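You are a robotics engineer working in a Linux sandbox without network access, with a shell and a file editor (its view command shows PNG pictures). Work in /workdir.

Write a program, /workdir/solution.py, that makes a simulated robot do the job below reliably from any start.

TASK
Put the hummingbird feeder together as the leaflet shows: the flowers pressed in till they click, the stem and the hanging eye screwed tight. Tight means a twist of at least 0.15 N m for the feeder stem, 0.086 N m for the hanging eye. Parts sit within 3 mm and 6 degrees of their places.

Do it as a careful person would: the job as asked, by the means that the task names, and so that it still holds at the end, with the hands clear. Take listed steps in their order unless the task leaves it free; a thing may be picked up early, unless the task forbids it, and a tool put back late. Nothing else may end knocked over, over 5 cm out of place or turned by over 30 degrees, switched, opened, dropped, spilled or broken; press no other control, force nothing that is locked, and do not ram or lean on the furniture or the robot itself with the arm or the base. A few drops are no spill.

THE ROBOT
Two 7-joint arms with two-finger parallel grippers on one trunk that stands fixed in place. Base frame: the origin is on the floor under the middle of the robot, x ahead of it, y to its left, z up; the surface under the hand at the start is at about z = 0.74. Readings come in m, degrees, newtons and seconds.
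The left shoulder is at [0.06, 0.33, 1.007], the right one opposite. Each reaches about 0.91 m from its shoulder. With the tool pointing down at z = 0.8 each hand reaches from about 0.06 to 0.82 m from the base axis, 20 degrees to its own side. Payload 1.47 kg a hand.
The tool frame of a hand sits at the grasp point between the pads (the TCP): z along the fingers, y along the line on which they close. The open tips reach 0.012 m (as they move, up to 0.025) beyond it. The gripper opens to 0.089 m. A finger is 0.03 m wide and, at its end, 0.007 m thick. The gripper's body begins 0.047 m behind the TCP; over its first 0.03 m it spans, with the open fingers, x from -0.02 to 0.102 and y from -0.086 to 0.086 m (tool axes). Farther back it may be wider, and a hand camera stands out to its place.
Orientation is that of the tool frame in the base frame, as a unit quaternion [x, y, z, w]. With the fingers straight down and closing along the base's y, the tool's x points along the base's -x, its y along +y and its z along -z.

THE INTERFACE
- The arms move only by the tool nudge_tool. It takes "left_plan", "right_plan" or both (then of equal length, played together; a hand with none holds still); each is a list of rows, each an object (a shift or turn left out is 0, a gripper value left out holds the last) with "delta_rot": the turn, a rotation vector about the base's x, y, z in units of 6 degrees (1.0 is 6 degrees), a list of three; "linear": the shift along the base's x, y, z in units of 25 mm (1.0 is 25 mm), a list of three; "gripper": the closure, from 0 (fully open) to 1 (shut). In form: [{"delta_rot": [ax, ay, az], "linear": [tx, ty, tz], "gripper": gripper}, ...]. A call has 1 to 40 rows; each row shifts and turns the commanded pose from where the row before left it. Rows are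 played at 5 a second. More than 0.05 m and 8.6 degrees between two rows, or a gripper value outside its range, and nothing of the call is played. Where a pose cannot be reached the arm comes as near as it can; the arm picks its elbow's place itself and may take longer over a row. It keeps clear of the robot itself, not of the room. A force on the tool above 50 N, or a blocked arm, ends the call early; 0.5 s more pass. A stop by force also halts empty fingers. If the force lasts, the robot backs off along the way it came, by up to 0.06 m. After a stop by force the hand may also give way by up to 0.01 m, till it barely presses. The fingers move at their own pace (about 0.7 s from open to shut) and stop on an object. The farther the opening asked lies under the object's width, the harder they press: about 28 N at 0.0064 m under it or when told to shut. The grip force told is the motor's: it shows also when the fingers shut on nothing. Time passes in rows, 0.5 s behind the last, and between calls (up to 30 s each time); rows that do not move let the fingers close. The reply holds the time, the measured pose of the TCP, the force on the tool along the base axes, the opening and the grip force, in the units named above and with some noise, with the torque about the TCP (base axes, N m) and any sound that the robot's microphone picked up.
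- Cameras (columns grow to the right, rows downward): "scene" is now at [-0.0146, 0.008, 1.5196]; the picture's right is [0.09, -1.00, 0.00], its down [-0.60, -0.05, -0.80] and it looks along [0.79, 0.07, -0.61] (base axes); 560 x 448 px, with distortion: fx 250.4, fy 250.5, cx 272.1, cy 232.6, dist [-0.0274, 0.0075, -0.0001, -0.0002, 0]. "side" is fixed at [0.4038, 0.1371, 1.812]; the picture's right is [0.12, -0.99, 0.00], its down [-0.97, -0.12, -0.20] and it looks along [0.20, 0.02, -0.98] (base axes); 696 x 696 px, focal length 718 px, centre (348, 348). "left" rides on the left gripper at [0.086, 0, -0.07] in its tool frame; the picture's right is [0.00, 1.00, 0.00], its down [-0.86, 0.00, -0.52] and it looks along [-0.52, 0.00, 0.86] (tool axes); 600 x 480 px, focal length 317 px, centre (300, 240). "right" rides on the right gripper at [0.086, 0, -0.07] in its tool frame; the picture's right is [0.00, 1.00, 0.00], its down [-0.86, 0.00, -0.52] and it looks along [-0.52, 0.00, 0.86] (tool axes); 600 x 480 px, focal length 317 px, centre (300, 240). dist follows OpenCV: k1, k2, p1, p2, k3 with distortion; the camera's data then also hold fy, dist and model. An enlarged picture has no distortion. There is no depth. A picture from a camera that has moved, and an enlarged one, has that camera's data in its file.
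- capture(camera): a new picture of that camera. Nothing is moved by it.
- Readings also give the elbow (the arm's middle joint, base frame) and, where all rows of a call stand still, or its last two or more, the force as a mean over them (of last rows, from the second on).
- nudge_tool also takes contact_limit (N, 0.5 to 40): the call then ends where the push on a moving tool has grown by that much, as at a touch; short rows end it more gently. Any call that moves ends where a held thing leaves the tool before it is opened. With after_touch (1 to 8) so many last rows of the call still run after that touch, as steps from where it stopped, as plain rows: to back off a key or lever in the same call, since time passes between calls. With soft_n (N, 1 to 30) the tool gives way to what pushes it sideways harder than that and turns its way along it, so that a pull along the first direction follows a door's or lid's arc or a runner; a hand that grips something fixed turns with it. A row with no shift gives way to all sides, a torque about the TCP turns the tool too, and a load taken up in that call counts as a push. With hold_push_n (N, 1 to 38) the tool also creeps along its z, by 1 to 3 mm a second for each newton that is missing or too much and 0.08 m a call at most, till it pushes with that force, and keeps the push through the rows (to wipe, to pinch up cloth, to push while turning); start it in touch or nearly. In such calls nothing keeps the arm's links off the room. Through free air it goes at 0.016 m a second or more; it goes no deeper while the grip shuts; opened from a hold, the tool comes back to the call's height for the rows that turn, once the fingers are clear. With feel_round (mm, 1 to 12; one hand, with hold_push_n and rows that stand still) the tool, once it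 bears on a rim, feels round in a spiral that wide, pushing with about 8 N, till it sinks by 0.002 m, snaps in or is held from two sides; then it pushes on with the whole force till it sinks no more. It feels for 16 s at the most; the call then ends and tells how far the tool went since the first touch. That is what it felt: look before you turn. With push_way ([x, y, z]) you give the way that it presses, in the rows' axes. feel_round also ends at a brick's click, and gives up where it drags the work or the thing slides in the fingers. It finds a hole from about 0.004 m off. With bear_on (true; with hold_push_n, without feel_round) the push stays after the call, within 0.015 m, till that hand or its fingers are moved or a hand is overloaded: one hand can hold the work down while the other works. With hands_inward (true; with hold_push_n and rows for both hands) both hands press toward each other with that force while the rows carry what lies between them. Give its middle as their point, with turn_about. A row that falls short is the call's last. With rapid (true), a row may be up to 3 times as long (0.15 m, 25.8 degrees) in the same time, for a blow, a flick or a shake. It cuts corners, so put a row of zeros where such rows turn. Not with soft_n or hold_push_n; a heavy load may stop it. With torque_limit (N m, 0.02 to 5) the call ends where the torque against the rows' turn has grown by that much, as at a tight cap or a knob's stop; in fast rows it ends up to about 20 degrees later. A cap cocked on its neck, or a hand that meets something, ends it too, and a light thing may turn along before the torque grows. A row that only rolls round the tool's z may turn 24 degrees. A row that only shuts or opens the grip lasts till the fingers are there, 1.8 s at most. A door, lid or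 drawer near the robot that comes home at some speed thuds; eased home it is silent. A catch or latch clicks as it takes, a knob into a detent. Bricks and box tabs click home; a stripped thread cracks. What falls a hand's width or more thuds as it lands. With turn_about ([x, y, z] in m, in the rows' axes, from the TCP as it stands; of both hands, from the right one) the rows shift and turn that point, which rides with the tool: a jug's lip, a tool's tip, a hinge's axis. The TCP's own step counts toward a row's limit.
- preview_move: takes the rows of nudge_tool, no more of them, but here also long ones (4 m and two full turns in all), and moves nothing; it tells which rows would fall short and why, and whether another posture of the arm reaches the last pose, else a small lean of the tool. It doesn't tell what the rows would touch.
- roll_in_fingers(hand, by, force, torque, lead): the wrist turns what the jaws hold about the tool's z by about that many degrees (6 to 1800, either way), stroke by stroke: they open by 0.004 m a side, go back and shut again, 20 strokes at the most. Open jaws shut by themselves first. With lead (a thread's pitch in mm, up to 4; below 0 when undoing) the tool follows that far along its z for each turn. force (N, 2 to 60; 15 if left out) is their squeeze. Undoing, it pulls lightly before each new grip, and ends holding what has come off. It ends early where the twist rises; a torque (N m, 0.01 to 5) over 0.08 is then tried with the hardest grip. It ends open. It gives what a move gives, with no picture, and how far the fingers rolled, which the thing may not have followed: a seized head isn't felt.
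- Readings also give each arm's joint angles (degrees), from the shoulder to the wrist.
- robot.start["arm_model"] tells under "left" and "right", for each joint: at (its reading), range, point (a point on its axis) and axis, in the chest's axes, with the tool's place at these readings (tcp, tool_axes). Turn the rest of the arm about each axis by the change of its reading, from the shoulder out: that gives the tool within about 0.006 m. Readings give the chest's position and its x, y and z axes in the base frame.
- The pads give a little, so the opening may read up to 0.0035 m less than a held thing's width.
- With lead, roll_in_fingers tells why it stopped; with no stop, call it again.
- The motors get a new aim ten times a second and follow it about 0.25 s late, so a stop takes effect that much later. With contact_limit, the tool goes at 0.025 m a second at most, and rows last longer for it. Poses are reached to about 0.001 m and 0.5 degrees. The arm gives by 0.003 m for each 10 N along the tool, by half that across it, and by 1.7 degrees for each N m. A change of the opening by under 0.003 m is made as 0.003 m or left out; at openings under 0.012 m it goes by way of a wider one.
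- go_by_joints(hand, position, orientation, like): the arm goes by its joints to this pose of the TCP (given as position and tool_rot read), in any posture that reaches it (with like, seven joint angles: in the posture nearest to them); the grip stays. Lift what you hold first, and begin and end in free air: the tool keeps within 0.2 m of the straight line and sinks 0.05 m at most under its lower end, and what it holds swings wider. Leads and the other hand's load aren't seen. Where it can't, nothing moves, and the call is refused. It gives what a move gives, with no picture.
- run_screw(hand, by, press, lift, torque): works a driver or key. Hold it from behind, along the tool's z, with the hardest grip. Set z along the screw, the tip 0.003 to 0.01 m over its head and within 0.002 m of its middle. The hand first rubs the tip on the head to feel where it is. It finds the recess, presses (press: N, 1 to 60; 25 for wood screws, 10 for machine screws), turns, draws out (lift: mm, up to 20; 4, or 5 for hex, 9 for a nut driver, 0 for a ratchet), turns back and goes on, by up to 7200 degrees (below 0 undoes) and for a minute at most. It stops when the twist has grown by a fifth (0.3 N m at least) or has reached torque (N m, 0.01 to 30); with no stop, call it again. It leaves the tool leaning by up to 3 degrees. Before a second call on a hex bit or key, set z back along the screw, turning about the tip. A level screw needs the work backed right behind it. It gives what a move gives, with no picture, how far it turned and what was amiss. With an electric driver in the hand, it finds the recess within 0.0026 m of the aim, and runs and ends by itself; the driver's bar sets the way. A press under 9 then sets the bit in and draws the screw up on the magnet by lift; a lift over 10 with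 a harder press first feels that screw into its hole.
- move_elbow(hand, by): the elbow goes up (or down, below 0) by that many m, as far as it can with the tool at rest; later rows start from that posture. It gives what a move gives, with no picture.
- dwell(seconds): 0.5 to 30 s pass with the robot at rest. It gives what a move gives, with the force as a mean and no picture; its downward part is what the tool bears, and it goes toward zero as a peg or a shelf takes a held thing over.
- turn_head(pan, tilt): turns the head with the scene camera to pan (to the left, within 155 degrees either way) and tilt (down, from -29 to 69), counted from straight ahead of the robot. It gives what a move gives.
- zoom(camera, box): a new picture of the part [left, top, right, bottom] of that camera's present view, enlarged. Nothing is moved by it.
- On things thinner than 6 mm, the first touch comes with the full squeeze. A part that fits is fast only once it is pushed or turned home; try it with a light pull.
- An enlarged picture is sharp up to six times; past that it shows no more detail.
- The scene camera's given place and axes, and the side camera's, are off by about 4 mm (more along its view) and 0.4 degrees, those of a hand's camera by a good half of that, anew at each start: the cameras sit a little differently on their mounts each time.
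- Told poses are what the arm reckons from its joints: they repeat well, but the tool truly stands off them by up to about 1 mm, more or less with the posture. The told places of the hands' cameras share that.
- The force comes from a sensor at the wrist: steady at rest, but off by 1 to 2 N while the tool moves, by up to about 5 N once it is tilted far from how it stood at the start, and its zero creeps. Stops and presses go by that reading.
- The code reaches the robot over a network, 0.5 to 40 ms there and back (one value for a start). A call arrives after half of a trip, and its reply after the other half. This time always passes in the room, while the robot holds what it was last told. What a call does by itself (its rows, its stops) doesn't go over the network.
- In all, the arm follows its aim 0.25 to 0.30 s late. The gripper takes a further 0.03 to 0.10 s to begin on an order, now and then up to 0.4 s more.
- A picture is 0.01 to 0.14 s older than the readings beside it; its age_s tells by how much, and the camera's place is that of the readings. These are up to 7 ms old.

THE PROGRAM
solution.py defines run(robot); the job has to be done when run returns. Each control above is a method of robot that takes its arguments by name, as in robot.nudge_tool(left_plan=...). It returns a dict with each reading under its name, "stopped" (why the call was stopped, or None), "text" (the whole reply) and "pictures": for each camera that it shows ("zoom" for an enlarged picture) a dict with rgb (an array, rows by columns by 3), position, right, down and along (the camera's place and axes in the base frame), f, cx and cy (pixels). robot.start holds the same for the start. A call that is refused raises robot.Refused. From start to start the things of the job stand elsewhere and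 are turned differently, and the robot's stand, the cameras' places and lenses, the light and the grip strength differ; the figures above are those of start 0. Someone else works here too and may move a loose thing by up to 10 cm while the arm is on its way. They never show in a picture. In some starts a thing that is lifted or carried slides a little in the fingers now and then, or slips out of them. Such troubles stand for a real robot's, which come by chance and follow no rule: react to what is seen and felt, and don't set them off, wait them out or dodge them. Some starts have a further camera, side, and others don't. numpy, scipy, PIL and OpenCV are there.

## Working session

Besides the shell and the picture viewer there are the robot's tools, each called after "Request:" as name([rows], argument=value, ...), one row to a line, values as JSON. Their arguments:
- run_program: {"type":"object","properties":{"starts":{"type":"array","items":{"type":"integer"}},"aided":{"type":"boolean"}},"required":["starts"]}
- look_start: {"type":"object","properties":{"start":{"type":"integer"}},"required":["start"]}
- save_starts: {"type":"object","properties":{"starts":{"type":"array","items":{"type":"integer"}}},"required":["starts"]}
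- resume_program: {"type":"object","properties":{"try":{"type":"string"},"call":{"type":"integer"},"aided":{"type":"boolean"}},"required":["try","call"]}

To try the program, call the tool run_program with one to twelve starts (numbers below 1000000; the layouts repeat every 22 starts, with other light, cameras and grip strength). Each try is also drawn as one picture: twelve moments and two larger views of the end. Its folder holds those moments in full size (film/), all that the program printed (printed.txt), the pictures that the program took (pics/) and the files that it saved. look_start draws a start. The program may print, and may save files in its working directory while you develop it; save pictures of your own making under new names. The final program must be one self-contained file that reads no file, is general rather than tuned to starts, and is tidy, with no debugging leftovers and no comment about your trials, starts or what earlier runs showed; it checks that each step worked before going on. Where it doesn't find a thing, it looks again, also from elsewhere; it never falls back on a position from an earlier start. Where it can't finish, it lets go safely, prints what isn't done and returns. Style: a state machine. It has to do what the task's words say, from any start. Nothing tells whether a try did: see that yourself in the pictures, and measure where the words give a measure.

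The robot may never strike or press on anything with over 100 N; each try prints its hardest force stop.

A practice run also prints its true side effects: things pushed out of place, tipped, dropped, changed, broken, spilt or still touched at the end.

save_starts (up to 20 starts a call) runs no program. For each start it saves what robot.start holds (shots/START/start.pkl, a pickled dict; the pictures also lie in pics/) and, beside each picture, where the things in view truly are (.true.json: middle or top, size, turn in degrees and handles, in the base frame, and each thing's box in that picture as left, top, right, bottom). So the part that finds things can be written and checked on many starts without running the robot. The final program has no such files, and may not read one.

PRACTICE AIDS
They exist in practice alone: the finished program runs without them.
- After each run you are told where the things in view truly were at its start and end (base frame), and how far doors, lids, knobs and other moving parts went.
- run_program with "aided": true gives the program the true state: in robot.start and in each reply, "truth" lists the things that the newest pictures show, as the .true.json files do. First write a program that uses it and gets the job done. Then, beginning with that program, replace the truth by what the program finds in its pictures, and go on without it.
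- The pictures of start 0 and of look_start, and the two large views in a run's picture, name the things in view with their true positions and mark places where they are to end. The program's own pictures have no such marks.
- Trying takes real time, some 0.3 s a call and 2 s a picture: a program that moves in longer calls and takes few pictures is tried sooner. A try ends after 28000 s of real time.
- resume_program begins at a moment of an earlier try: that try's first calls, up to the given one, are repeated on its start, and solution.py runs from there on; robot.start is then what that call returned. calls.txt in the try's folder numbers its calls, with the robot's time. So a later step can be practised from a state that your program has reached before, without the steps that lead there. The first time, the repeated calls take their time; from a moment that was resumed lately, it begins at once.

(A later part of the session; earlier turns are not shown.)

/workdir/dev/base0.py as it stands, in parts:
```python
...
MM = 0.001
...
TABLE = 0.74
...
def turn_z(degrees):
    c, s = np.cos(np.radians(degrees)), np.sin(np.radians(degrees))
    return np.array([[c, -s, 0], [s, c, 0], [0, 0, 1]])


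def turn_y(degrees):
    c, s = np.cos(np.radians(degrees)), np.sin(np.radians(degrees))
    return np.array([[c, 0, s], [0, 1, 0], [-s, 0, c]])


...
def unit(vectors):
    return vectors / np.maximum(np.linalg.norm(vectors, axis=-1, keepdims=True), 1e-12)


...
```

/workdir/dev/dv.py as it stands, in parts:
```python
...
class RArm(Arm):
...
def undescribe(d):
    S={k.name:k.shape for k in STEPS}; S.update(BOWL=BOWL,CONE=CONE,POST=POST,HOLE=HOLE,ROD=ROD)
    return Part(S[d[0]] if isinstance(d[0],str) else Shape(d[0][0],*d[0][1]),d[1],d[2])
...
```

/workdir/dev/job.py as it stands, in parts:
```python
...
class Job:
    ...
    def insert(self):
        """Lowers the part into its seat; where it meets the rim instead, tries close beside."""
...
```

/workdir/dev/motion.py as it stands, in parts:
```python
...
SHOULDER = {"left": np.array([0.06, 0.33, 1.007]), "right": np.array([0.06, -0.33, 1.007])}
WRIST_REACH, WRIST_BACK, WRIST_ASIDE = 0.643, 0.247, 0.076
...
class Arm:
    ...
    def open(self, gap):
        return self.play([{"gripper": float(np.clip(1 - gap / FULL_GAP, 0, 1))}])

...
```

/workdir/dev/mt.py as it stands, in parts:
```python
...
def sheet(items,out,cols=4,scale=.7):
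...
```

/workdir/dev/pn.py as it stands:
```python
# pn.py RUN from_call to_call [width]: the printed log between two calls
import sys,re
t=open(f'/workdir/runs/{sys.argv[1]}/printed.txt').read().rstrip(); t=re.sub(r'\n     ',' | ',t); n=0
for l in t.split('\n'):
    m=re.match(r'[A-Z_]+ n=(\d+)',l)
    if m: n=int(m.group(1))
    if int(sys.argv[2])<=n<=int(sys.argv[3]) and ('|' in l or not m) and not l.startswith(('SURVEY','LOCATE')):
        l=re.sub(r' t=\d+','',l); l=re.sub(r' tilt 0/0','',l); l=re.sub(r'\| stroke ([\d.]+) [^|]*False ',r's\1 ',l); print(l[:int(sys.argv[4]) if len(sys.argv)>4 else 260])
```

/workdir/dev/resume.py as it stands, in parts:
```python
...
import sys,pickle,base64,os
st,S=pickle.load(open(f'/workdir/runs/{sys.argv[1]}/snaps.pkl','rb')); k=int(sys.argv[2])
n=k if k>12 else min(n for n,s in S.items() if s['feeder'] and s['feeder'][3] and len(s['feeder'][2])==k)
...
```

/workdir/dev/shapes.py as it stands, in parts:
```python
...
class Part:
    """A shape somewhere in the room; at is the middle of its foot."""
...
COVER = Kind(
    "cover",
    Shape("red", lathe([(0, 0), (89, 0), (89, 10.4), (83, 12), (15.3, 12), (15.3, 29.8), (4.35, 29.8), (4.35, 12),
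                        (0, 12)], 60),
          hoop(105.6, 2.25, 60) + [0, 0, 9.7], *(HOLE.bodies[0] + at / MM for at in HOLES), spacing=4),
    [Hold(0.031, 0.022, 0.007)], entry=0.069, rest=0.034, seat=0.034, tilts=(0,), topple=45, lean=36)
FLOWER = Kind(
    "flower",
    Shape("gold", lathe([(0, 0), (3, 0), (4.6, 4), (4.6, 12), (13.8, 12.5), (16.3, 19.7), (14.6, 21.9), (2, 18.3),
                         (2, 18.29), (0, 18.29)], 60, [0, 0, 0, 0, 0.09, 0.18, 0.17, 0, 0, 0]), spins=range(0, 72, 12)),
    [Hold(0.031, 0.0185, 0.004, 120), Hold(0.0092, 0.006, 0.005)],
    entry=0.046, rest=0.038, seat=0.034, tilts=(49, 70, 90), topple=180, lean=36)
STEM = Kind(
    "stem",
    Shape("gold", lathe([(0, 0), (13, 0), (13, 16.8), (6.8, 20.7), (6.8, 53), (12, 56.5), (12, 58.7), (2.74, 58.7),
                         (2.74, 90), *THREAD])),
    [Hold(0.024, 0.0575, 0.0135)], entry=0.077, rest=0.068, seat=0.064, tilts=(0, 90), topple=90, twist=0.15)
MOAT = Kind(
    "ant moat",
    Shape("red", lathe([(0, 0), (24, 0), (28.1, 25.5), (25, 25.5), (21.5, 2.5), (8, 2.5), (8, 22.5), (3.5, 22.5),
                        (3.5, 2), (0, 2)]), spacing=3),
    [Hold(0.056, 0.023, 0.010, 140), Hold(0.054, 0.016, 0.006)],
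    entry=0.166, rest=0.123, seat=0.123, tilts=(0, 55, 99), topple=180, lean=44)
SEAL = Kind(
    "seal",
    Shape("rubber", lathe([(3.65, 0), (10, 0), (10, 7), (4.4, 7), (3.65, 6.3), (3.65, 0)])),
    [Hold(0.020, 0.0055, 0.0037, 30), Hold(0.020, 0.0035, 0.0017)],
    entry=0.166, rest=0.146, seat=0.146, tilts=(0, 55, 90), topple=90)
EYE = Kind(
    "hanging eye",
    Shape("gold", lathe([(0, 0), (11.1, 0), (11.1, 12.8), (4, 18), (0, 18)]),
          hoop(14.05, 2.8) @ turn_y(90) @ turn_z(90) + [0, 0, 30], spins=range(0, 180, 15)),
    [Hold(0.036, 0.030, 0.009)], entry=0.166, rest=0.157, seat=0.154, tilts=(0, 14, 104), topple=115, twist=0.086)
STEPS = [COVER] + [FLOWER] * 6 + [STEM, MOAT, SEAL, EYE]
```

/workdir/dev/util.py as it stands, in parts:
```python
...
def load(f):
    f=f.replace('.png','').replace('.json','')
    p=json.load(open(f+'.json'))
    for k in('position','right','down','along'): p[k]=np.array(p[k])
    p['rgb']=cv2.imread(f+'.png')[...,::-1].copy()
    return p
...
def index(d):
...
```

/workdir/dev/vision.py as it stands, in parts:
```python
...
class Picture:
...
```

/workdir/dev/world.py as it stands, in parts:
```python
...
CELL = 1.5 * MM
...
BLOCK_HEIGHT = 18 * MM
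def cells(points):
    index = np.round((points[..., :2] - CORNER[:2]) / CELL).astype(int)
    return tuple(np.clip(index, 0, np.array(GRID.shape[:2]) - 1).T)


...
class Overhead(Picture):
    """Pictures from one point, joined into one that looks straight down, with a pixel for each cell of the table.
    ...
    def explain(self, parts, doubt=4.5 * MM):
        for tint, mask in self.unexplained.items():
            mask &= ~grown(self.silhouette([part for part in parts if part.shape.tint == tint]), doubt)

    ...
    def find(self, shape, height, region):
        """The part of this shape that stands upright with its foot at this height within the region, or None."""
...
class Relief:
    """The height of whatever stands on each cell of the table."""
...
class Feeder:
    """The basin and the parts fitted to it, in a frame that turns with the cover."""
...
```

```bash
cd /workdir; python dev/sb.py 034 | cut -c1-200 | head -150
```

```text
== 034_start44
 n0-69 l0>seat DROP:cover [.657 .350 .755 0] l0>seat => ok
 n69-197 l0>seat DROP:flower [.580 -.045 .769 180] r0>seat !APPROACH:_flower_not_as_seen@100 s.59:180/180 r-60>90 s.81:90/90 l8>49 s.81:50/50 l48>seat => ok
 n270-350 l0>seat DROP:flower [.637 -.025 .769 0] l0>seat !APPROACH:_flower_not_as_seen@301 s.85:1/0 r4>seat => ok
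 n377-464 l8>seat DROP:flower [.688 .036 .797 78] s.75:78/78 l-4>49 s.68:50/50 l36>seat => ok
 n464-601 l24>0 DROP:stem [.804 .019 .791 0] l24>0 l0>seat => ok
 n601-798 r20>seat DROP:moat [.625 .084 .806 19] SEARCH@632 SEARCH@634 SEARCH@638 SEARCH@641 SEARCH@643 SEARCH@646 SEARCH@649 !SEARCH:_ant_moat_nowhere_be_seen@649 SEARCH@657 s.16:68/19 SEARCH@663 SEA
== 034_start45
 n167-230 l4>seat DROP:flower [.638 .078 .789 108] s.71:109/108 r8>seat => ok
 n230-605 s.43:91/108 SEARCH@239 s.70:108/108 DRAW@245 s.29:49/108 s.65:109/108 DRAG@272 s.79:108/108 DRAW@291 s.03:6/108 s.63:109/108 DRAG@319 s.79:109/108 DRAW@338 s.05:51/108 s.79:108/108 DRAG@359 
== 034_start46
 n0-114 l0>seat DROP:cover [.715 .243 .791 24] s.82:23/24 l12>0 l0>seat !APPROACH:_cover_not_as_seen@74 l0>seat => ok
 n114-274 DRAW@119 l0>seat DROP:flower [.583 .018 .751 180] s.57:180/180 l60>90 s.79:90/90 l12>49 s.69:50/50 l32>seat !SLIP@220 s.76:49/49 l28>seat => ok
 n274-338 l0>seat DROP:flower [] s.74:2/0 l0>seat => ok
 n465-593 r20>0 DROP:stem [.782 -.018 .791 0] r20>0 l0>seat => ok
 n593-645 r24>seat DROP:moat [.835 -.075 .753 0] r28>seat => ok
 n645-798 r0>0 l0>seat DROP:seal [.622 .103 .749 90] s.06:38/90 SEARCH@707 DRAW@710 s.46:90/90 l8>55 s.60:1/0 l0>seat => ok
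 n798-942 r12>0 DROP:eye [.774 -.143 .764 0] r8>0 l0>seat => ok
   The feeder is assembled.
== 034_start47
 n135-199 l0>seat DROP:flower [.583 .108 .751 180] s.44:162/180 l0>seat => ok
 n269-408 s.39:162/180 SEARCH@279 s.66:179/180 DRAW@285 s.64:179/180 l64>90 DROP:flower [.573 .111 .751 180] s.60:179/180 l64>90 s.81:89/90 l12>49 s.71:50/50 l48>seat => ok
 n408-553 l20>0 DROP:stem [.789 .002 .791 0] l24>0 l0>seat => ok
 n553-618 l36>seat DROP:moat [.677 .142 .753 0] l0>seat => ok
 n618-751 r4>0 DROP:seal [.762 -.171 .764 1] s.66:4/1 DRAG@655 !DRAG:_there_no_way_take_seal@655 s.63:3/1 DRAG@667 !DRAG:_there_no_way_take_seal@667 s.77:0/1 DRAG@679 !DRAG:_there_no_way_take_seal@679
== 034_start48
 n0-114 l0>seat DROP:cover [.688 .280 .779 16] l0>0 !APPROACH:_cover_not_as_seen@38 s.74:17/17 l-16>0 l0>seat => ok
 n327-466 l16>0 DROP:stem [.720 .026 .791 0] l8>0 l0>seat => ok
 n466-527 l20>seat DROP:moat [.789 -.031 .753 0] r24>seat => ok
 n527-625 r0>0 DROP:seal [.618 -.165 .762 0] s.79:1/0 r0>0 l0>seat => ok
 n625-769 r12>0 DROP:eye [.701 -.073 .764 0] r0>0 l0>seat => ok
   The feeder is assembled.
== 034_start49
 n0-212 l0>seat !APPROACH:_cover_not_as_seen@17 l0>seat DROP:cover [.681 .230 .786 16] s.15:17/16 s.12:24/16 SEARCH@68 DRAG@70 !DRAG:_there_no_way_take_cover@70 s.15:18/16 s.31:20/16 SEARCH@84 s.14:47
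 n212-284 DRAW@217 l0>seat DROP:flower [.622 .082 .755 90] s.74:90/90 l0>seat => ok
 n284-359 s.75:90/90 l0>seat DROP:flower [.622 .082 .755 90 .620 .027 .755 90] s.74:89/90 s.87:90/90 l0>seat => ok
 n559-696 s.78:89/90 DRAG@569 s.63:180/180 l64>90 s.79:89/90 l12>49 s.38:62/50 s.68:50/50 l40>seat !INSERT:_left_hand_fell_short_of_it@653 DROP:flower [.667 .194 .795 50] s.71:50/50 l-24>seat => ok
 n696-836 l36>0 l40>0 DROP:stem [.810 .084 .791 0] l20>0 l0>seat => ok
 n867-928 r0>0 DROP:seal [.657 .033 .744 180] l0>seat => ok
 n928-1069 r0>0 l0>seat DROP:eye [.641 .111 .764 0] l0>seat => ok
   The feeder is assembled.
== 034_start50
 n0-107 l0>seat DROP:cover [.694 .242 .791 24] s.79:23/24 l-12>0 l0>seat => ok
 n165-224 l0>seat DROP:flower [.435 .159 .011 180] l0>seat => ok
 n285-478 SEARCH@290 s.25:15/0 s.05:24/0 s? SEARCH@309 SEARCH@311 SEARCH@314 SEARCH@316 SEARCH@319 SEARCH@322 !SEARCH:_flower_nowhere_be_seen@322 SEARCH@330 SEARCH@332 SEARCH@335 SEARCH@338 SEARCH@340
== 034_start51
 n0-102 l0>seat DROP:cover [.713 .220 .791 24] s.86:23/24 l-12>0 l0>seat => ok
 n183-248 l0>seat DROP:flower [.534 .033 .749 49] s.67:49/49 l32>seat => ok
 n248-337 l4>seat DROP:flower [.720 .123 .794 63] s.50:64/63 l0>49 s.71:50/50 l28>seat => ok
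 n396-539 l36>0 DROP:stem [.768 .256 .791 0] l4>0 l0>seat => ok
 n573-654 r0>0 DROP:seal [.723 -.133 .744 0] r0>0 l0>seat => ok
 n654-898 r52>0 !SLIP@668 s.72:103/104 DRAG@686 s.58:103/104 l48>104 !APPROACH:_stopped_row_29_(left_han@705 s.68:103/104 l48>104 !APPROACH:_stopped_row_29_(left_han@729 s.66:103/104 l48>104 !APPROACH
== 034_start52
 n102-157 l0>seat DROP:flower [.868 .055 .749 50] l0>seat => ok
 n219-307 s.91:50/50 DRAG@230 !DRAG:_there_no_way_take_flower@230 !STUDY:_no_hand_can_look_at_that_pl@238 s.61:50/50 DRAG@252 !DRAG:_there_no_way_take_flower@252 !STUDY:_no_hand_can_look_at_that_pl@26
== 034_start53
 n0-78 l0>seat DROP:cover [.767 .392 .755 0] l0>seat => ok
 n283-410 l24>0 DROP:stem [.774 .110 .791 0] l12>0 l0>seat => ok
 n410-462 r24>seat DROP:moat [.749 .046 .753 0] l8>seat => ok
 n462-510 r0>0 DROP:seal [.536 -.019 .744 180] l0>seat => ok
   The feeder is assembled.
```

```bash
cd /workdir; cat > dev/t20.py <<'E'
import pickle,glob,numpy as np,os
for d in sorted(glob.glob('runs/0*')):
    if not os.path.exists(d+'/log.pkl'): continue
    L=pickle.load(open(d+'/log.pkl','rb'))
    for i,e in enumerate(L):
        if 'left the tool' in (e.get('stopped') or ''):
            h='right' if 'right_plan' in e['args'] else 'left'; pl=e['args'].get(h+'_plan',[])
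            g=[x for x in L[:i] if x['call']=='nudge_tool' and h+'_plan' in x['args'] and x['args'][h+'_plan'][0].get('gripper',0)>.7]
            if not g: continue
            g=g[-1]; p=np.array(e[h+'_position']); q=np.array(g[h+'_position'])
            print(d[5:],e['n'],e.get('tag'),h[0],'gap',g[h+'_finger_gap'],'dt %.1f'%(e['t']-g['t']),e['stopped'][11:17],'of',len(pl),'dz %.3f dxy %.3f'%(p[2]-q[2],np.hypot(*(p-q)[:2])),p)
E
python dev/t20.py
```

```text
012_start1 39 None l gap 0.0299 dt 1.5 row 5  of 21 dz 0.080 dxy 0.000 [0.6327 0.4328 0.8603]
013_start9 156 None l gap 0.0297 dt 2.9 row 12 of 19 dz 0.053 dxy 0.160 [0.6433 0.0166 0.8398]
019_start1 152 AIM l gap 0.0296 dt 4.4 row 13 of 25 dz 0.090 dxy 0.156 [0.6314 0.0437 0.8753]
024_start3 376 AIM r gap 0.0539 dt 2.8 row 5  of 24 dz 0.105 dxy 0.000 [ 0.7784 -0.1029  0.8851]
024_start9 131 AIM l gap 0.0297 dt 3.0 row 6  of 26 dz 0.090 dxy 0.030 [ 0.5787 -0.0907  0.8758]
025_start16 72 AIM l gap 0.0297 dt 2.7 row 4  of 17 dz 0.070 dxy 0.007 [ 0.5622 -0.0292  0.8546]
025_start16 190 AIM l gap 0.0297 dt 2.5 row 4  of 18 dz 0.068 dxy 0.002 [ 0.5544 -0.0962  0.8538]
025_start16 764 AIM l gap 0.0059 dt 3.3 row 7  of 22 dz 0.141 dxy 0.003 [0.6484 0.0453 0.9262]
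026_start10 52 GRIP l gap 0.0288 dt 1.4 row 3  of 3 dz 0.020 dxy 0.000 [0.7038 0.2585 0.8376]
026_start13 574 SET_DOWN l gap 0.0237 dt 3.0 row 6  of 34 dz 0.090 dxy 0.029 [0.6704 0.0586 0.855 ]
026_start7 371 AIM l gap 0.0296 dt 3.2 row 7  of 19 dz 0.070 dxy 0.067 [ 0.6265 -0.0529  0.8573]
029_start45 254 SET_DOWN r gap 0.0236 dt 2.4 row 4  of 17 dz 0.039 dxy 0.051 [ 0.7422 -0.0413  0.8523]
029_start49 268 SET_DOWN l gap 0.0236 dt 3.1 row 7  of 16 dz 0.021 dxy 0.129 [0.8113 0.19   0.8336]
029_start51 418 GRIP l gap 0.0179 dt 1.5 row 3  of 3 dz 0.019 dxy 0.000 [0.5451 0.0253 0.7865]
029_start54 28 AIM l gap 0.0294 dt 3.3 row 8  of 16 dz 0.090 dxy 0.063 [0.7068 0.3204 0.8701]
034_start46 234 GRIP l gap 0.0296 dt 1.4 row 3  of 3 dz 0.020 dxy 0.000 [0.5252 0.0564 0.7917]
034_start46 484 SET_DOWN r gap 0.0237 dt 2.9 row 5  of 9 dz 0.031 dxy 0.064 [ 0.7218 -0.0047  0.8431]
034_start51 669 SET_DOWN r gap 0.0336 dt 3.7 row 8  of 23 dz 0.030 dxy 0.125 [ 0.7758 -0.0873  0.8176]
```

```bash
cd /workdir; python dev/pn.py 034_start47 618 690 260 | head -30; echo; python dev/pn.py 034_start51 654 760 300 | head -30
```

```text
CHECK n=618 | feeder [0.6560 0.2803 0.7400] -10.5 vs[-1.0 -0.7 -0.0] | check [0.18 0.08 -0.24] 0.648
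CHOOSE n=623 | move seal right <[0.7597 -0.1712 0.7679] y13 l4> <[0.5285 -0.1406 0.7679] y22 l4> False 0.000
APPROACH n=624 | look [0.42 0.27 0.00] 0.802 vs[-0.4 0.4 0.0]
GRIP n=630 | gap 0.018 [7.60] [-0.50 0.50 0.10] | gripped [-0.69 -0.30 28.12] 0.660 vs[-0.8 0.7 -0.0 tilt 0/1] | bias [1.55 -0.05 -1.70]
SET_DOWN n=634 | DROP seal [0.6249 -0.1534 0.7985] 4.3
Setback in SET_DOWN: test drop
STUDY n=650 | study [0.6278 -0.1459 0.7435] 0.663 ([0.6266 -0.1451 0.7407] 3.5 -108.8 vs[-135.4 25.9 -19.9 tilt 4/1])
Setback in DRAG: there is no way to take the seal
STUDY n=663 | study [0.6265 -0.1453 0.7442] 0.637 ([0.6272 -0.1454 0.7417] 3.5 -113.6 vs[-134.8 25.6 -18.9 tilt 3/1])
Setback in DRAG: there is no way to take the seal
STUDY n=675 | study [0.6271 -0.1455 0.7452] 0.775 ([0.6268 -0.1455 0.7407] 0.402 -113.3 vs[-135.2 25.5 -19.3 tilt 0/1])
Setback in DRAG: there is no way to take the seal
STUDY n=687 | study [0.6267 -0.1456 0.7442] 0.690 ([0.6265 -0.1452 0.7408] 2.9 -106.6 vs[-135.5 25.8 -19.7 tilt 3/1])

CHECK n=654 | feeder [0.6393 0.1685 0.7400] 23.2 vs[-0.7 0.5 -0.0] | check [0.21 -0.41 -1.06] 0.883
CHOOSE n=659 | move hanging eye right <[0.8908 -0.1376 0.7878] y-15 l52> <[0.5391 0.0207 0.7878] y36 l52> False 0.000
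APPROACH n=660 | look [-1.42 -1.94 0.00] 0.937 vs[-0.5 0.6 -0.0]
GRIP n=663 | gap 0.034 [24.40] [0.60 -0.40 0.30] | gripped [-33.40 -0.20 35.05] 0.936 vs[-0.5 -0.1 -0.1] | bias [0.89 0.01 -0.79]
Setback in SET_DOWN: stopped in row 8 (right hand): the held thing left the tool; the commanded pose is now the measured one
STUDY n=681 | study [0.7943 -0.0628 0.7520] 0.728 ([0.8015 -0.0855 0.7537] 102.5 102.9 vs[-0.6 -1.7 10.1 tilt 103/104])
DRAG n=686 | drag right <[0.8037 -0.0824 0.7910] y18 l24> [-0.048 -0.013 0.000] | touch [-0.42 -2.15 0.91] [0.30 -2.10 5.20] | dragged [-46.42 -13.95 -22.49] [3.20 1.00 5.00]
STUDY n=695 | study [0.7639 -0.0730 0.7486] 0.584 ([0.8076 -0.0755 0.7541] 103.0 109.7 vs[-0.5 -1.8 10.5 tilt 103/104])
CHOOSE n=700 | move hanging eye left <[0.7954 -0.0416 0.7690] y-70 l48> <[0.5335 0.0322 0.7681] y-32 l49> False 104.0
Setback in APPROACH: stopped in row 29 (left hand): the arm was blocked (forearm on something outside); the commanded pose is now the measured one
STUDY n=720 | study [0.7999 -0.0541 0.7488] 0.683 ([0.8075 -0.0756 0.7539] 102.7 109.6 vs[-0.6 -1.7 10.2 tilt 103/104])
CHOOSE n=724 | move hanging eye left <[0.7954 -0.0416 0.7688] y-70 l48> <[0.5334 0.0323 0.7680] y-32 l49> False 104.0
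Setback in APPROACH: stopped in row 29 (left hand): the arm was blocked (forearm on something outside); the commanded pose is now the measured one
STUDY n=744 | study [0.7998 -0.0540 0.7487] 0.662 ([0.8073 -0.0753 0.7539] 102.8 109.6 vs[-0.8 -1.5 10.3 tilt 103/104])
CHOOSE n=748 | move hanging eye left <[0.7952 -0.0413 0.7688] y-70 l48> <[0.5335 0.0323 0.7680] y-32 l49> False 104.0
Setback in APPROACH: stopped in row 29 (left hand): the arm was blocked (forearm on something outside); the commanded pose is now the measured one
```

```bash
cd /workdir; cat dev/t17.py; cat dev/fv.py; cat dev/mt.py | head -40
```

```text
from dv import *
# t17.py RUN n1 n2..: masks of the survey whose first picture has that number (or next)
I={e['n']:e for e in index('runs/'+sys.argv[1])}; ims=[]
for n in map(int,sys.argv[2:]):
    n=min(k for k in I if k>=n); ks=[n,n+1] if I[n]['camera']=='scene' else [n]
    V=Overhead([Picture(load(I[k]['file'])) for k in ks]); g,t=V.ground()
    im=V.rgb[...,::-1].copy(); m=np.zeros_like(im); m[t]=(60,60,60); m[V.green]+=np.uint8((0,60,0)); m[V.wood>0]=(0,90,150); m[g>TABLE+.03]=200
    for k,c in (('red',(0,0,255)),('gold',(0,255,255)),('rubber',(255,0,0))): m[V.unexplained[k]]=c
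    ims+=[(im[::-1,::-1],f'{n}'),(m[::-1,::-1],'')]
sheet(ims,'v/m.png',2,.8)
from dv import *
# fv.py run maxq [cols scale] or run n1,n2
X=Fits('runs/'+sys.argv[1]); a=sys.argv[2]
F=[f for f in X.F if (f['q']<float(a) if '.' in a else str(f['n'][0]) in a.split(','))][:12]
sheet([X.show(f) for f in F],'v/m.png',int(sys.argv[3]) if len(sys.argv)>3 else 3,float(sys.argv[4]) if len(sys.argv)>4 else .8)
import sys; sys.path.insert(0,'/workdir/dev')
from util import *
def sheet(items,out,cols=4,scale=.7):
    ims=[]
    for im,label in items:
        im=cv2.resize(im,None,fx=scale,fy=scale,interpolation=cv2.INTER_AREA).copy()
        cv2.putText(im,label,(4,14),0,.45,(255,255,255),3);cv2.putText(im,label,(4,14),0,.45,(0,0,0),1); ims.append(im)
    h=max(i.shape[0] for i in ims);w=max(i.shape[1] for i in ims);rows=(len(ims)+cols-1)//cols
    S=np.zeros((rows*h,cols*w,3),np.uint8)
    for k,i in enumerate(ims): S[k//cols*h:k//cols*h+i.shape[0],k%cols*w:k%cols*w+i.shape[1]]=i
    cv2.imwrite(out,S)
if __name__=='__main__':
    I=index(sys.argv[1]); a,b=int(sys.argv[2]),int(sys.argv[3])
    sheet([(cv2.imread(e['file']),f"{k} {e['tag']} {e['camera']}") for k,e in list(enumerate(I))[a:b]],'v/m.png',int(sys.argv[4]) if len(sys.argv)>4 else 4,float(sys.argv[5]) if len(sys.argv)>5 else .7)
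```

```bash
cd /workdir; cat > dev/rp.py <<'E'
# replay helpers: state of a run at the last survey before call n, with the studied part
from mc import *
def state(run,n):
    d='runs/'+run; st,S=pickle.load(open(d+'/snaps.pkl','rb')); k=max(x for x in S if x<=n); sn=S[k]
    I=[e for e in index(d) if e['n']>k and e['camera']=='scene'][:2]
    V=Overhead([Picture(load(e['file']),sn['head']) for e in I]); ground,table=V.ground()
    at,axes,fitted,_=sn['feeder']; fd=Feeder(at); fd.frame.axes=axes; fd.fitted=[undescribe(x) for x in fitted]
    V.explain(fd.parts,.0075); loose=[]; left=STEPS[len(fd.fitted):]
    for kind in (COVER,MOAT,FLOWER,STEM,EYE,SEAL):
        for _ in range(left.count(kind)):
            p=V.find(kind.shape,TABLE+.006*(kind is FLOWER),np.abs(ground-TABLE-BLOCK_HEIGHT)<MM if kind is FLOWER else table)
            if p: loose.append(p)
    return V,ground,table,fd,loose,left[0]
def lying(kind,at,tilt,az,spin=0): return Part(kind.shape,np.array(at),turn_z(az)@turn_y(tilt)@turn_z(spin))
def top(V,R,parts,c,r=.12,out='v/m.png'):
    im=V.rgb[...,::-1].copy(); h=np.clip((R.heights-TABLE)*3000,0,255).astype(np.uint8); h=cv2.applyColorMap(h,cv2.COLORMAP_JET)
    for p in parts:
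        for u in np.c_[cells(p.corners)[::-1]]: h[u[1],u[0]]=255
    i,j=cells(np.array(c)); k=int(r/CELL)
    cv2.imwrite(out,cv2.resize(np.hstack([x[i-k:i+k,j-k:j+k][::-1,::-1] for x in (im,h)]),None,fx=3.5,fy=3.5,interpolation=cv2.INTER_NEAREST))
E
cd dev; cat > /tmp/a.py <<'E'
import sys,os; sys.path.insert(0,'/workdir/dev'); os.chdir('/workdir')
from rp import *
V,ground,table,fd,loose,kind=state('034_start47',650)
p=lying(SEAL,[.6266,-.1451,.7407],0,0); R=Relief(ground,[q for q in loose if q.shape is not SEAL.shape]+fd.parts)
print(kind.name,[(q.at,q.shape.tint) for q in loose]); top(V,R,[p],p.at)
I={e['n']:e for e in index('runs/034_start47')}
a=cv2.imread('v/m.png'); b=[cv2.imread(I[n]['file']) for n in I if 650<=n<=655]
cv2.imwrite('v/m.png',np.vstack([a,cv2.resize(np.hstack(b[:2]),(a.shape[1],int(a.shape[1]*.4)))]))
E
python /tmp/a.py
```

```text
seal [(array([ 0.77, -0.24,  0.74]), 'gold'), (array([ 0.63, -0.15,  0.74]), 'rubber')]Traceback (most recent call last):
  File "/tmp/a.py", line 8, in <module>
    cv2.imwrite('v/m.png',np.vstack([a,cv2.resize(np.hstack(b[:2]),(a.shape[1],int(a.shape[1]*.4)))]))
                                                  ~~~~~~~~~^^^^^^^
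    return _nx.concatenate(arrs, 1, dtype=dtype, casting=casting)
           ~~~~~~~~~~~~~~~^^^^^^^^^^^^^^^^^^^^^^^^^^^^^^^^^^^^^^^
ValueError: all the input array dimensions except for the concatenation axis must match exactly, but along dimension 0, the array at index 0 has size 445 and the array at index 1 has size 480
```

View /workdir/v/m.png

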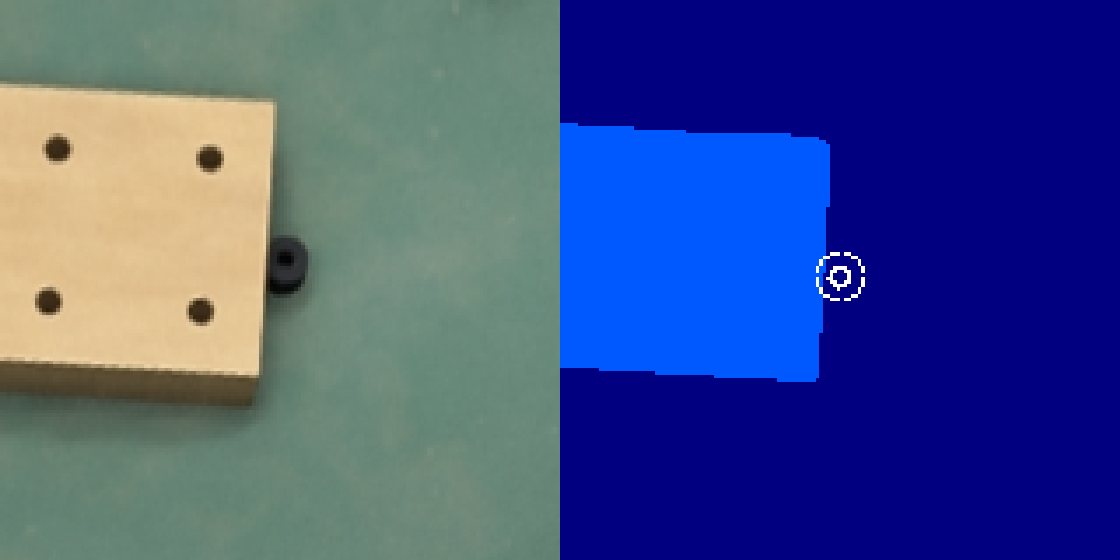

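```bash
cd /workdir; cat > /tmp/a.py <<'E'
import sys,os; sys.path.insert(0,'/workdir/dev'); os.chdir('/workdir')
from rp import *
np.set_printoptions(precision=3)
st,S=pickle.load(open('runs/034_start51/snaps.pkl','rb')); M=st['arm_model']['left']; print(M.keys() if isinstance(M,dict) else M)
L=pickle.load(open('runs/034_start51/log.pkl','rb'))
def chain(M,q,e):
    J=M['joints']; R=np.eye(3); t=np.zeros(3); out=[]
    for j,a in zip(J,q):
        p=R@np.array(j['point'])+t; ax=R@np.array(j['axis']); out.append(p+e['chest position'])
        Q=Rotation.from_rotvec(ax*(a-j['at']),degrees=True).as_matrix(); R=Q@R; t=Q@(t-p)+p
    return np.array(out+[R@np.array(M['tcp'])+t+e['chest position']])
for e in L:
    if 'blocked' in (e.get('stopped') or ''):
        print(e['n'],e['left_position'],e['left_joint angles'],e['left_elbow'],e['left_contact_force'],[ (t['name'],t['centre'],t['foot_top_z']) for t in e['truth'] if 'stem' in t['name']])
        C=chain(M,e['left_joint angles'],e); print(C)
        a=RArm(dict(camera='left',rd=e)); p=a.pose; along,out=p.axes[:,2],p.at-SHOULDER['left']
        print('model wrist',SHOULDER['left']+out-WRIST_BACK*along-WRIST_ASIDE*unit(out-along*(out@along)),p.yaw,p.lean)
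        break
print([ (e['n'],e['stopped'][:90]) for e in L if 'blocked' in (e.get('stopped') or '')])
E
python /tmp/a.py; ls runs/034_start51/film
```

```text
dict_keys(['at', 'range', 'point', 'axis', 'slides', 'tcp', 'tool_axes'])
708 [0.796, -0.0401, 0.822] [11.8, 72.5, 20.8, 44.4, 30.6, 39.4, -76.6] [0.344, 0.251, 1.048] [-0.3, 0.4, -0.6] [('feeder stem', [0.64, 0.168, 0.855], [0.804, 0.906])]
00_0s.png
01_49s.png
02_90s.png
03_146s.png
04_235s.png
05_329s.png
06_502s.png
07_659s.png
08_812s.png
09_1006s.png
10_1182s.png
11_1385s.pngTraceback (most recent call last):
  File "/tmp/a.py", line 15, in <module>
    C=chain(M,e['left_joint angles'],e); print(C)
  File "/tmp/a.py", line 7, in chain
    J=M['joints']; R=np.eye(3); t=np.zeros(3); out=[]
      ~^^^^^^^^^^
KeyError: 'joints'
```

```bash
cd /workdir; sed -i "s/J=M\['joints'\]/J=[dict(at=a,point=p,axis=x) for a,p,x in zip(M['at'],M['point'],M['axis'])]/" /tmp/a.py; python /tmp/a.py
```

```text
dict_keys(['at', 'range', 'point', 'axis', 'slides', 'tcp', 'tool_axes'])
708 [0.796, -0.0401, 0.822] [11.8, 72.5, 20.8, 44.4, 30.6, 39.4, -76.6] [0.344, 0.251, 1.048] [-0.3, 0.4, -0.6] [('feeder stem', [0.64, 0.168, 0.855], [0.804, 0.906])]
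[[ 0.06   0.33   1.007]
 [ 0.06   0.33   1.007]
 [ 0.333  0.273  1.095]
 [ 0.344  0.251  1.048]
 [ 0.661  0.118  0.974]
 [ 0.661  0.118  0.974]
 [ 0.759  0.065  0.922]
 [ 0.796 -0.04   0.822]]
model wrist [0.662 0.129 0.963] -70.11207804332108 48.01266290382294
[(708, 'stopped in row 29 (left hand): the arm was blocked (forearm on something outside); the com'), (732, 'stopped in row 29 (left hand): the arm was blocked (forearm on something outside); the com'), (756, 'stopped in row 29 (left hand): the arm was blocked (forearm on something outside); the com'), (780, 'stopped in row 29 (left hand): the arm was blocked (forearm on something outside); the com'), (828, 'stopped in row 29 (left hand): the arm was blocked (forearm on something outside); the com'), (853, 'stopped in row 29 (left hand): the arm was blocked (forearm on something outside); the com'), (877, 'stopped in row 29 (left hand): the arm was blocked (forearm on something outside); the com'), (901, 'stopped in row 29 (left hand): the arm was blocked (forearm on something outside); the com')]
```

View /workdir/runs/034_start51/film.png

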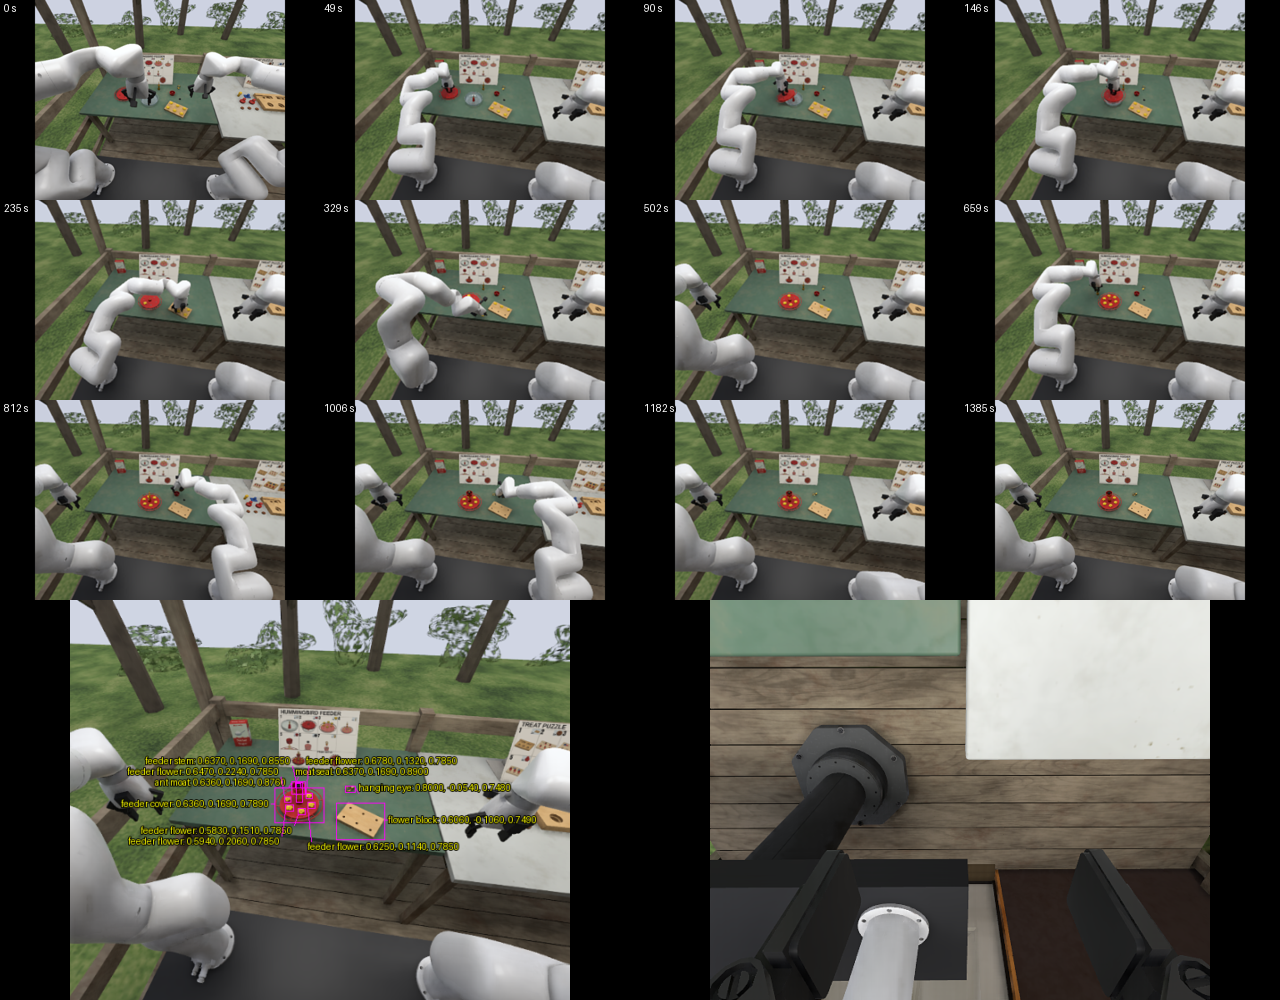

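```bash
cd /workdir; python dev/pn.py 034_start45 230 420 240 | head -16; echo;  python dev/pn.py 034_start44 625 700 200 | head -12; echo; python dev/pn.py 034_start49 17 212 200 | head -30; cat > /tmp/b.py <<'E'
import sys,os; sys.path.insert(0,'/workdir/dev'); os.chdir('/workdir')
from mt import *
ims=[]
for run,a,b in (('034_start45',240,246),('034_start45',268,273),('034_start44',657,664),('034_start49',50,62)):
    ims+=[(cv2.imread(e['file']),f"{run} {e['n']}") for e in index('runs/'+run) if a<=e['n']<=b and e['tag']=='STUDY'][:2]
sheet(ims,'v/m.png',4,.6)
E
python /tmp/b.py
```

```text
CHECK n=230 | feeder [0.6506 0.1673 0.7400] 13.2 vs[-0.4 0.3 -0.0] | check [0.02 -0.01 -0.33] 0.782
STUDY n=235 | study [0.6717 0.0766 0.7520] 0.438 ([0.6455 0.0860 0.7814] 90.7 -92.9 vs[7.2 -3.2 -5.0 tilt 91/108])
SEARCH n=239 | stock 4 0.859 ([0.6138 0.0782 0.7520])
STUDY n=241 | study [0.6138 0.0782 0.7520] 0.701 ([0.6373 0.0881 0.7933] 108.4 -92.3 vs[-0.8 -2.1 2.6 tilt 108/108])
DRAW n=245 | draw [0.000 0.100 0.000] | gap 0.030 [27.50] [-0.40 0.00 0.20] | feeder [0.6511 0.2681 0.7400] 12.4 vs[0.1 0.1 -0.0]
STUDY n=263 | study [0.6375 0.0779 0.7893] 0.295 ([0.6221 0.0358 0.7743] 48.6 -177.7 vs[-25.6 -142.5 3.1 tilt 49/108])
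STUDY n=268 | study [0.6539 0.1788 0.7700] 0.653 ([0.6375 0.1876 0.7937] 109.0 -92.0 vs[0.5 -2.7 4.0 tilt 109/108])
DRAG n=272 | drag left <[0.6359 0.1676 0.8258] y-16 l0> [-0.000 -0.050 0.000] | touch [-1.51 -0.76 -2.75] [-1.00 -1.20 5.40] | dragged [-2.01 -49.26 -23.75] [-0.40 0.10 0.40]
STUDY n=287 | study [0.6363 0.1429 0.7896] 0.790 ([0.6378 0.1754 0.7935] 108.4 -88.3 vs[1.1 -1.8 3.9 tilt 108/108])
DRAW n=291 | draw [0.017 0.098 0.000] | gap 0.028 [28.30] [-0.10 0.10 0.30] | feeder [0.6618 0.3537 0.7400] 15.9 vs[-1.2 0.7 -0.0]
STUDY n=310 | study [0.6386 0.1652 0.7895] 0.032 ([0.5943 0.1263 0.7832] 6.3 -77.5 vs[-58.2 -138.0 13.8 tilt 6/108])
STUDY n=315 | study [0.6691 0.2649 0.7720] 0.630 ([0.6541 0.2728 0.7939] 109.4 -89.3 vs[1.0 -2.5 4.0 tilt 109/108])
DRAG n=319 | drag left <[0.6532 0.2527 0.8258] y-7 l0> [-0.013 -0.048 0.000] | touch [0.19 -0.37 0.02] [-0.60 -0.80 5.30] | dragged [-15.41 -46.47 -14.98] [-0.50 0.00 0.10]
STUDY n=334 | study [0.6431 0.2302 0.7896] 0.797 ([0.6447 0.2467 0.7936] 108.7 -96.1 vs[0.2 -1.5 5.5 tilt 109/108])
DRAW n=338 | draw [-0.02 0.11 0.00] | gap 0.030 [27.60] [-0.70 0.10 1.60] | feeder [0.6462 0.4334 0.7400] 6.2 vs[0.2 1.4 -0.0]
STUDY n=350 | study [0.6439 0.2366 0.7893] 0.059 ([0.5937 0.1972 0.7872] 51.0 -10.3 vs[-16.2 -150.8 18.7 tilt 51/108])

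SEARCH n=632 | stock 2 0.875 ()
SEARCH n=634 | stock 2 0.875 ()
SEARCH n=638 | stock 2 0.875 ()
SEARCH n=641 | stock 2 0.875 ()
SEARCH n=643 | stock 2 0.875 ()
SEARCH n=646 | stock 2 0.875 ()
Setback in SEARCH: the ant moat is nowhere to be seen
SEARCH n=657 | stock 2 0.871 ([0.6023 0.0485 0.7980])
STUDY n=659 | study [0.6023 0.0485 0.7980] 0.163 ([0.6291 0.0693 0.8148] 68.5 -173.5 vs[-8.5 -17.4 9.5 tilt 68/19])
SEARCH n=663 | stock 2 0.871 ()
SEARCH n=666 | stock 2 0.871 ([0.6169 0.0400 0.7940])
STUDY n=669 | study [0.6169 0.0400 0.7940] 0.169 ([0.6076 0.0609 0.8113] 116.8 55.2 vs[-9.2 -12.4 -8.2 tilt 117/19])

APPROACH n=17 | look [-4.86 -4.41 0.00] 0.017 vs[42.3 60.1 -0.0]
Setback in APPROACH: the cover is not as it was seen
CHOOSE n=33 | move cover left <[0.6286 0.3544 0.7796] y2 l0> <[0.7216 0.1455 0.8136] y-16 l0> True 0.000
APPROACH n=34 | look [-8.77 1.07 0.00] 0.828 vs[-1.2 0.4 -0.0]
CHOOSE n=37 | move cover left <[0.6198 0.3554 0.7796] y3 l0> <[0.7216 0.1455 0.8136] y-16 l0> True 0.000
APPROACH n=38 | look [0.41 -0.21 0.00] 0.819 vs[-0.8 0.2 -0.0]
GRIP n=40 | gap 0.030 [28.30] [0.20 -0.60 0.10] | gripped [0.20 -0.02 39.10] 0.719 vs[-0.8 0.3 -0.3] | bias [0.75 -0.04 -0.81]
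AIM n=49 | DROP cover [0.6878 0.2155 0.8695] -0.114
Setback in AIM: test drop
STUDY n=59 | study [0.7378 0.2392 0.7549] 0.151 ([0.6961 0.2296 0.7738] 17.5 90.1 vs[15.1 2.5 15.1 tilt 17/16])
STUDY n=64 | study [0.6188 0.2386 0.7520] 0.124 ([0.6691 0.2299 0.7146] 24.2 -28.4 vs[-8.4 -2.0 -54.1 tilt 24/16])
SEARCH n=68 | stock 11 0.650 ()
Setback in DRAG: there is no way to take the cover
STUDY n=76 | study [0.7378 0.2392 0.7549] 0.158 ([0.6975 0.2317 0.7696] 18.1 81.3 vs[16.9 4.7 10.0 tilt 18/16])
STUDY n=80 | study [0.6188 0.2386 0.7520] 0.318 ([0.6786 0.2358 0.7678] 20.0 115.8 vs[-3.8 8.8 5.3 tilt 20/16])
STUDY n=94 | study [0.7379 0.2390 0.7549] 0.143 ([0.6817 0.2353 0.7306] 47.0 -36.9 vs[6.4 1.1 -74.2 tilt 47/16])
STUDY n=98 | study [0.6189 0.2388 0.7520] 0.327 ([0.6789 0.2362 0.7679] 19.9 115.0 vs[-3.5 9.2 5.6 tilt 20/16])
SEARCH n=102 | stock 11 0.593 ()
CHOOSE n=104 | move cover left <[0.6745 0.2627 0.7796] y-66 l0> <[0.7200 0.1443 0.8136] y-76 l0> True 0.000
APPROACH n=105 | look [-5.93 2.22 0.00] 0.041 vs[-12.4 33.9 6.0 tilt 0/15]
Setback in APPROACH: the cover is not as it was seen
STUDY n=116 | study [0.7381 0.2394 0.7549] 0.135 ([0.6972 0.2312 0.7746] 17.5 89.7 vs[16.2 3.1 13.9 tilt 17/15])
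STUDY n=121 | study [0.6194 0.2393 0.7520] 0.140 ([0.6581 0.2260 0.7472] 42.5 1.153 vs[-16.3 -4.8 -53.2 tilt 43/15])
SEARCH n=125 | stock 10 0.846 ([0.6769 0.2090 0.7940])
STUDY n=127 | study [0.6769 0.2090 0.7940] 0.902 ([0.6821 0.2287 0.7726] 15.3 116.3 vs[0.0 0.0 15.2 tilt 15/15])
CHOOSE n=131 | move cover left <[0.6777 0.2378 0.8117] y-64 l12> <[0.6650 0.3855 0.7804] y95 l-3> False 0.000
APPROACH n=132 | look [0.39 -2.32 -0.00] 0.816 vs[0.4 -2.3 15.2 tilt 15/15]
GRIP n=135 | gap 0.028 [27.70] [0.50 0.10 0.40] | gripped [1.94 0.59 39.95] 0.759 vs[-0.3 -1.6 15.1 tilt 15/15] | bias [-0.026 -0.032 0.021]
SET_DOWN n=141 | held [0.43 6.26 -0.03] 0.175
Setback in SET_DOWN: the cover is not to be seen in the fingers
```

View /workdir/v/m.png

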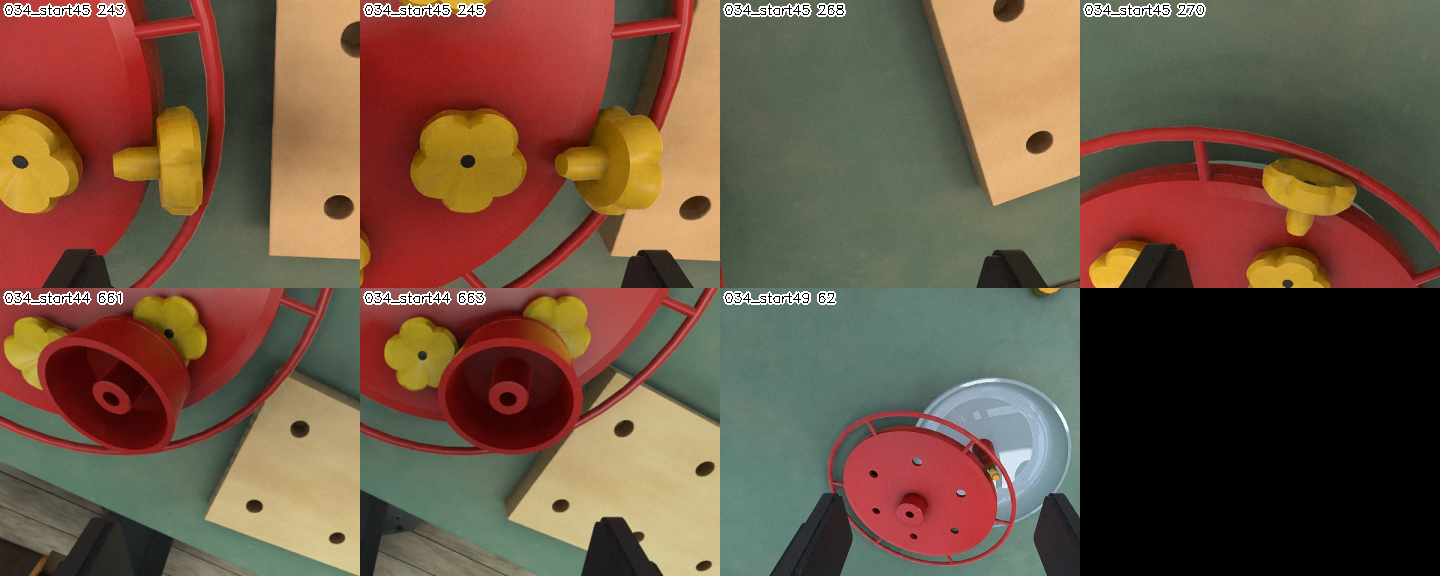

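```bash
cd /workdir; grep -n -A22 "DROP cover" runs/034_start49/printed.txt | cut -c1-200; python dev/t17.py 034_start49 52
```

```text
40:     DROP cover [0.6878 0.2155 0.8695] -0.114
41-Setback in AIM: test drop
42-RECOVER n=51 t=72
43-SURVEY n=54 t=76
44-     stock 11 0.567 ([0.6187 0.2387 0.7520])
45-     LANDED (((0.681 0.230 0.786) 16)) feeder [0.7216 0.1455 0.7400]
46-CHOOSE n=57 t=79
47-SURVEY n=57 t=79
48-     stock 10 0.844 ([0.7378 0.2392 0.7549] [0.6188 0.2386 0.7520])
49-CHOOSE n=59 t=79
50-STUDY n=59 t=79
51-     study [0.7378 0.2392 0.7549] 0.151 ([0.6961 0.2296 0.7738] 17.5 90.1 vs[15.1 2.5 15.1 tilt 17/16])
52-CHOOSE n=64 t=89
53-STUDY n=64 t=89
54-     study [0.6188 0.2386 0.7520] 0.124 ([0.6691 0.2299 0.7146] 24.2 -28.4 vs[-8.4 -2.0 -54.1 tilt 24/16])
55-CHOOSE n=68 t=97
56-SEARCH n=68 t=97
57-     stock 11 0.650 ()
58-CHOOSE n=70 t=103
59-DRAG n=70 t=103
60-Setback in DRAG: there is no way to take the cover
61-RECOVER n=70 t=103
62-SURVEY n=70 t=103
```

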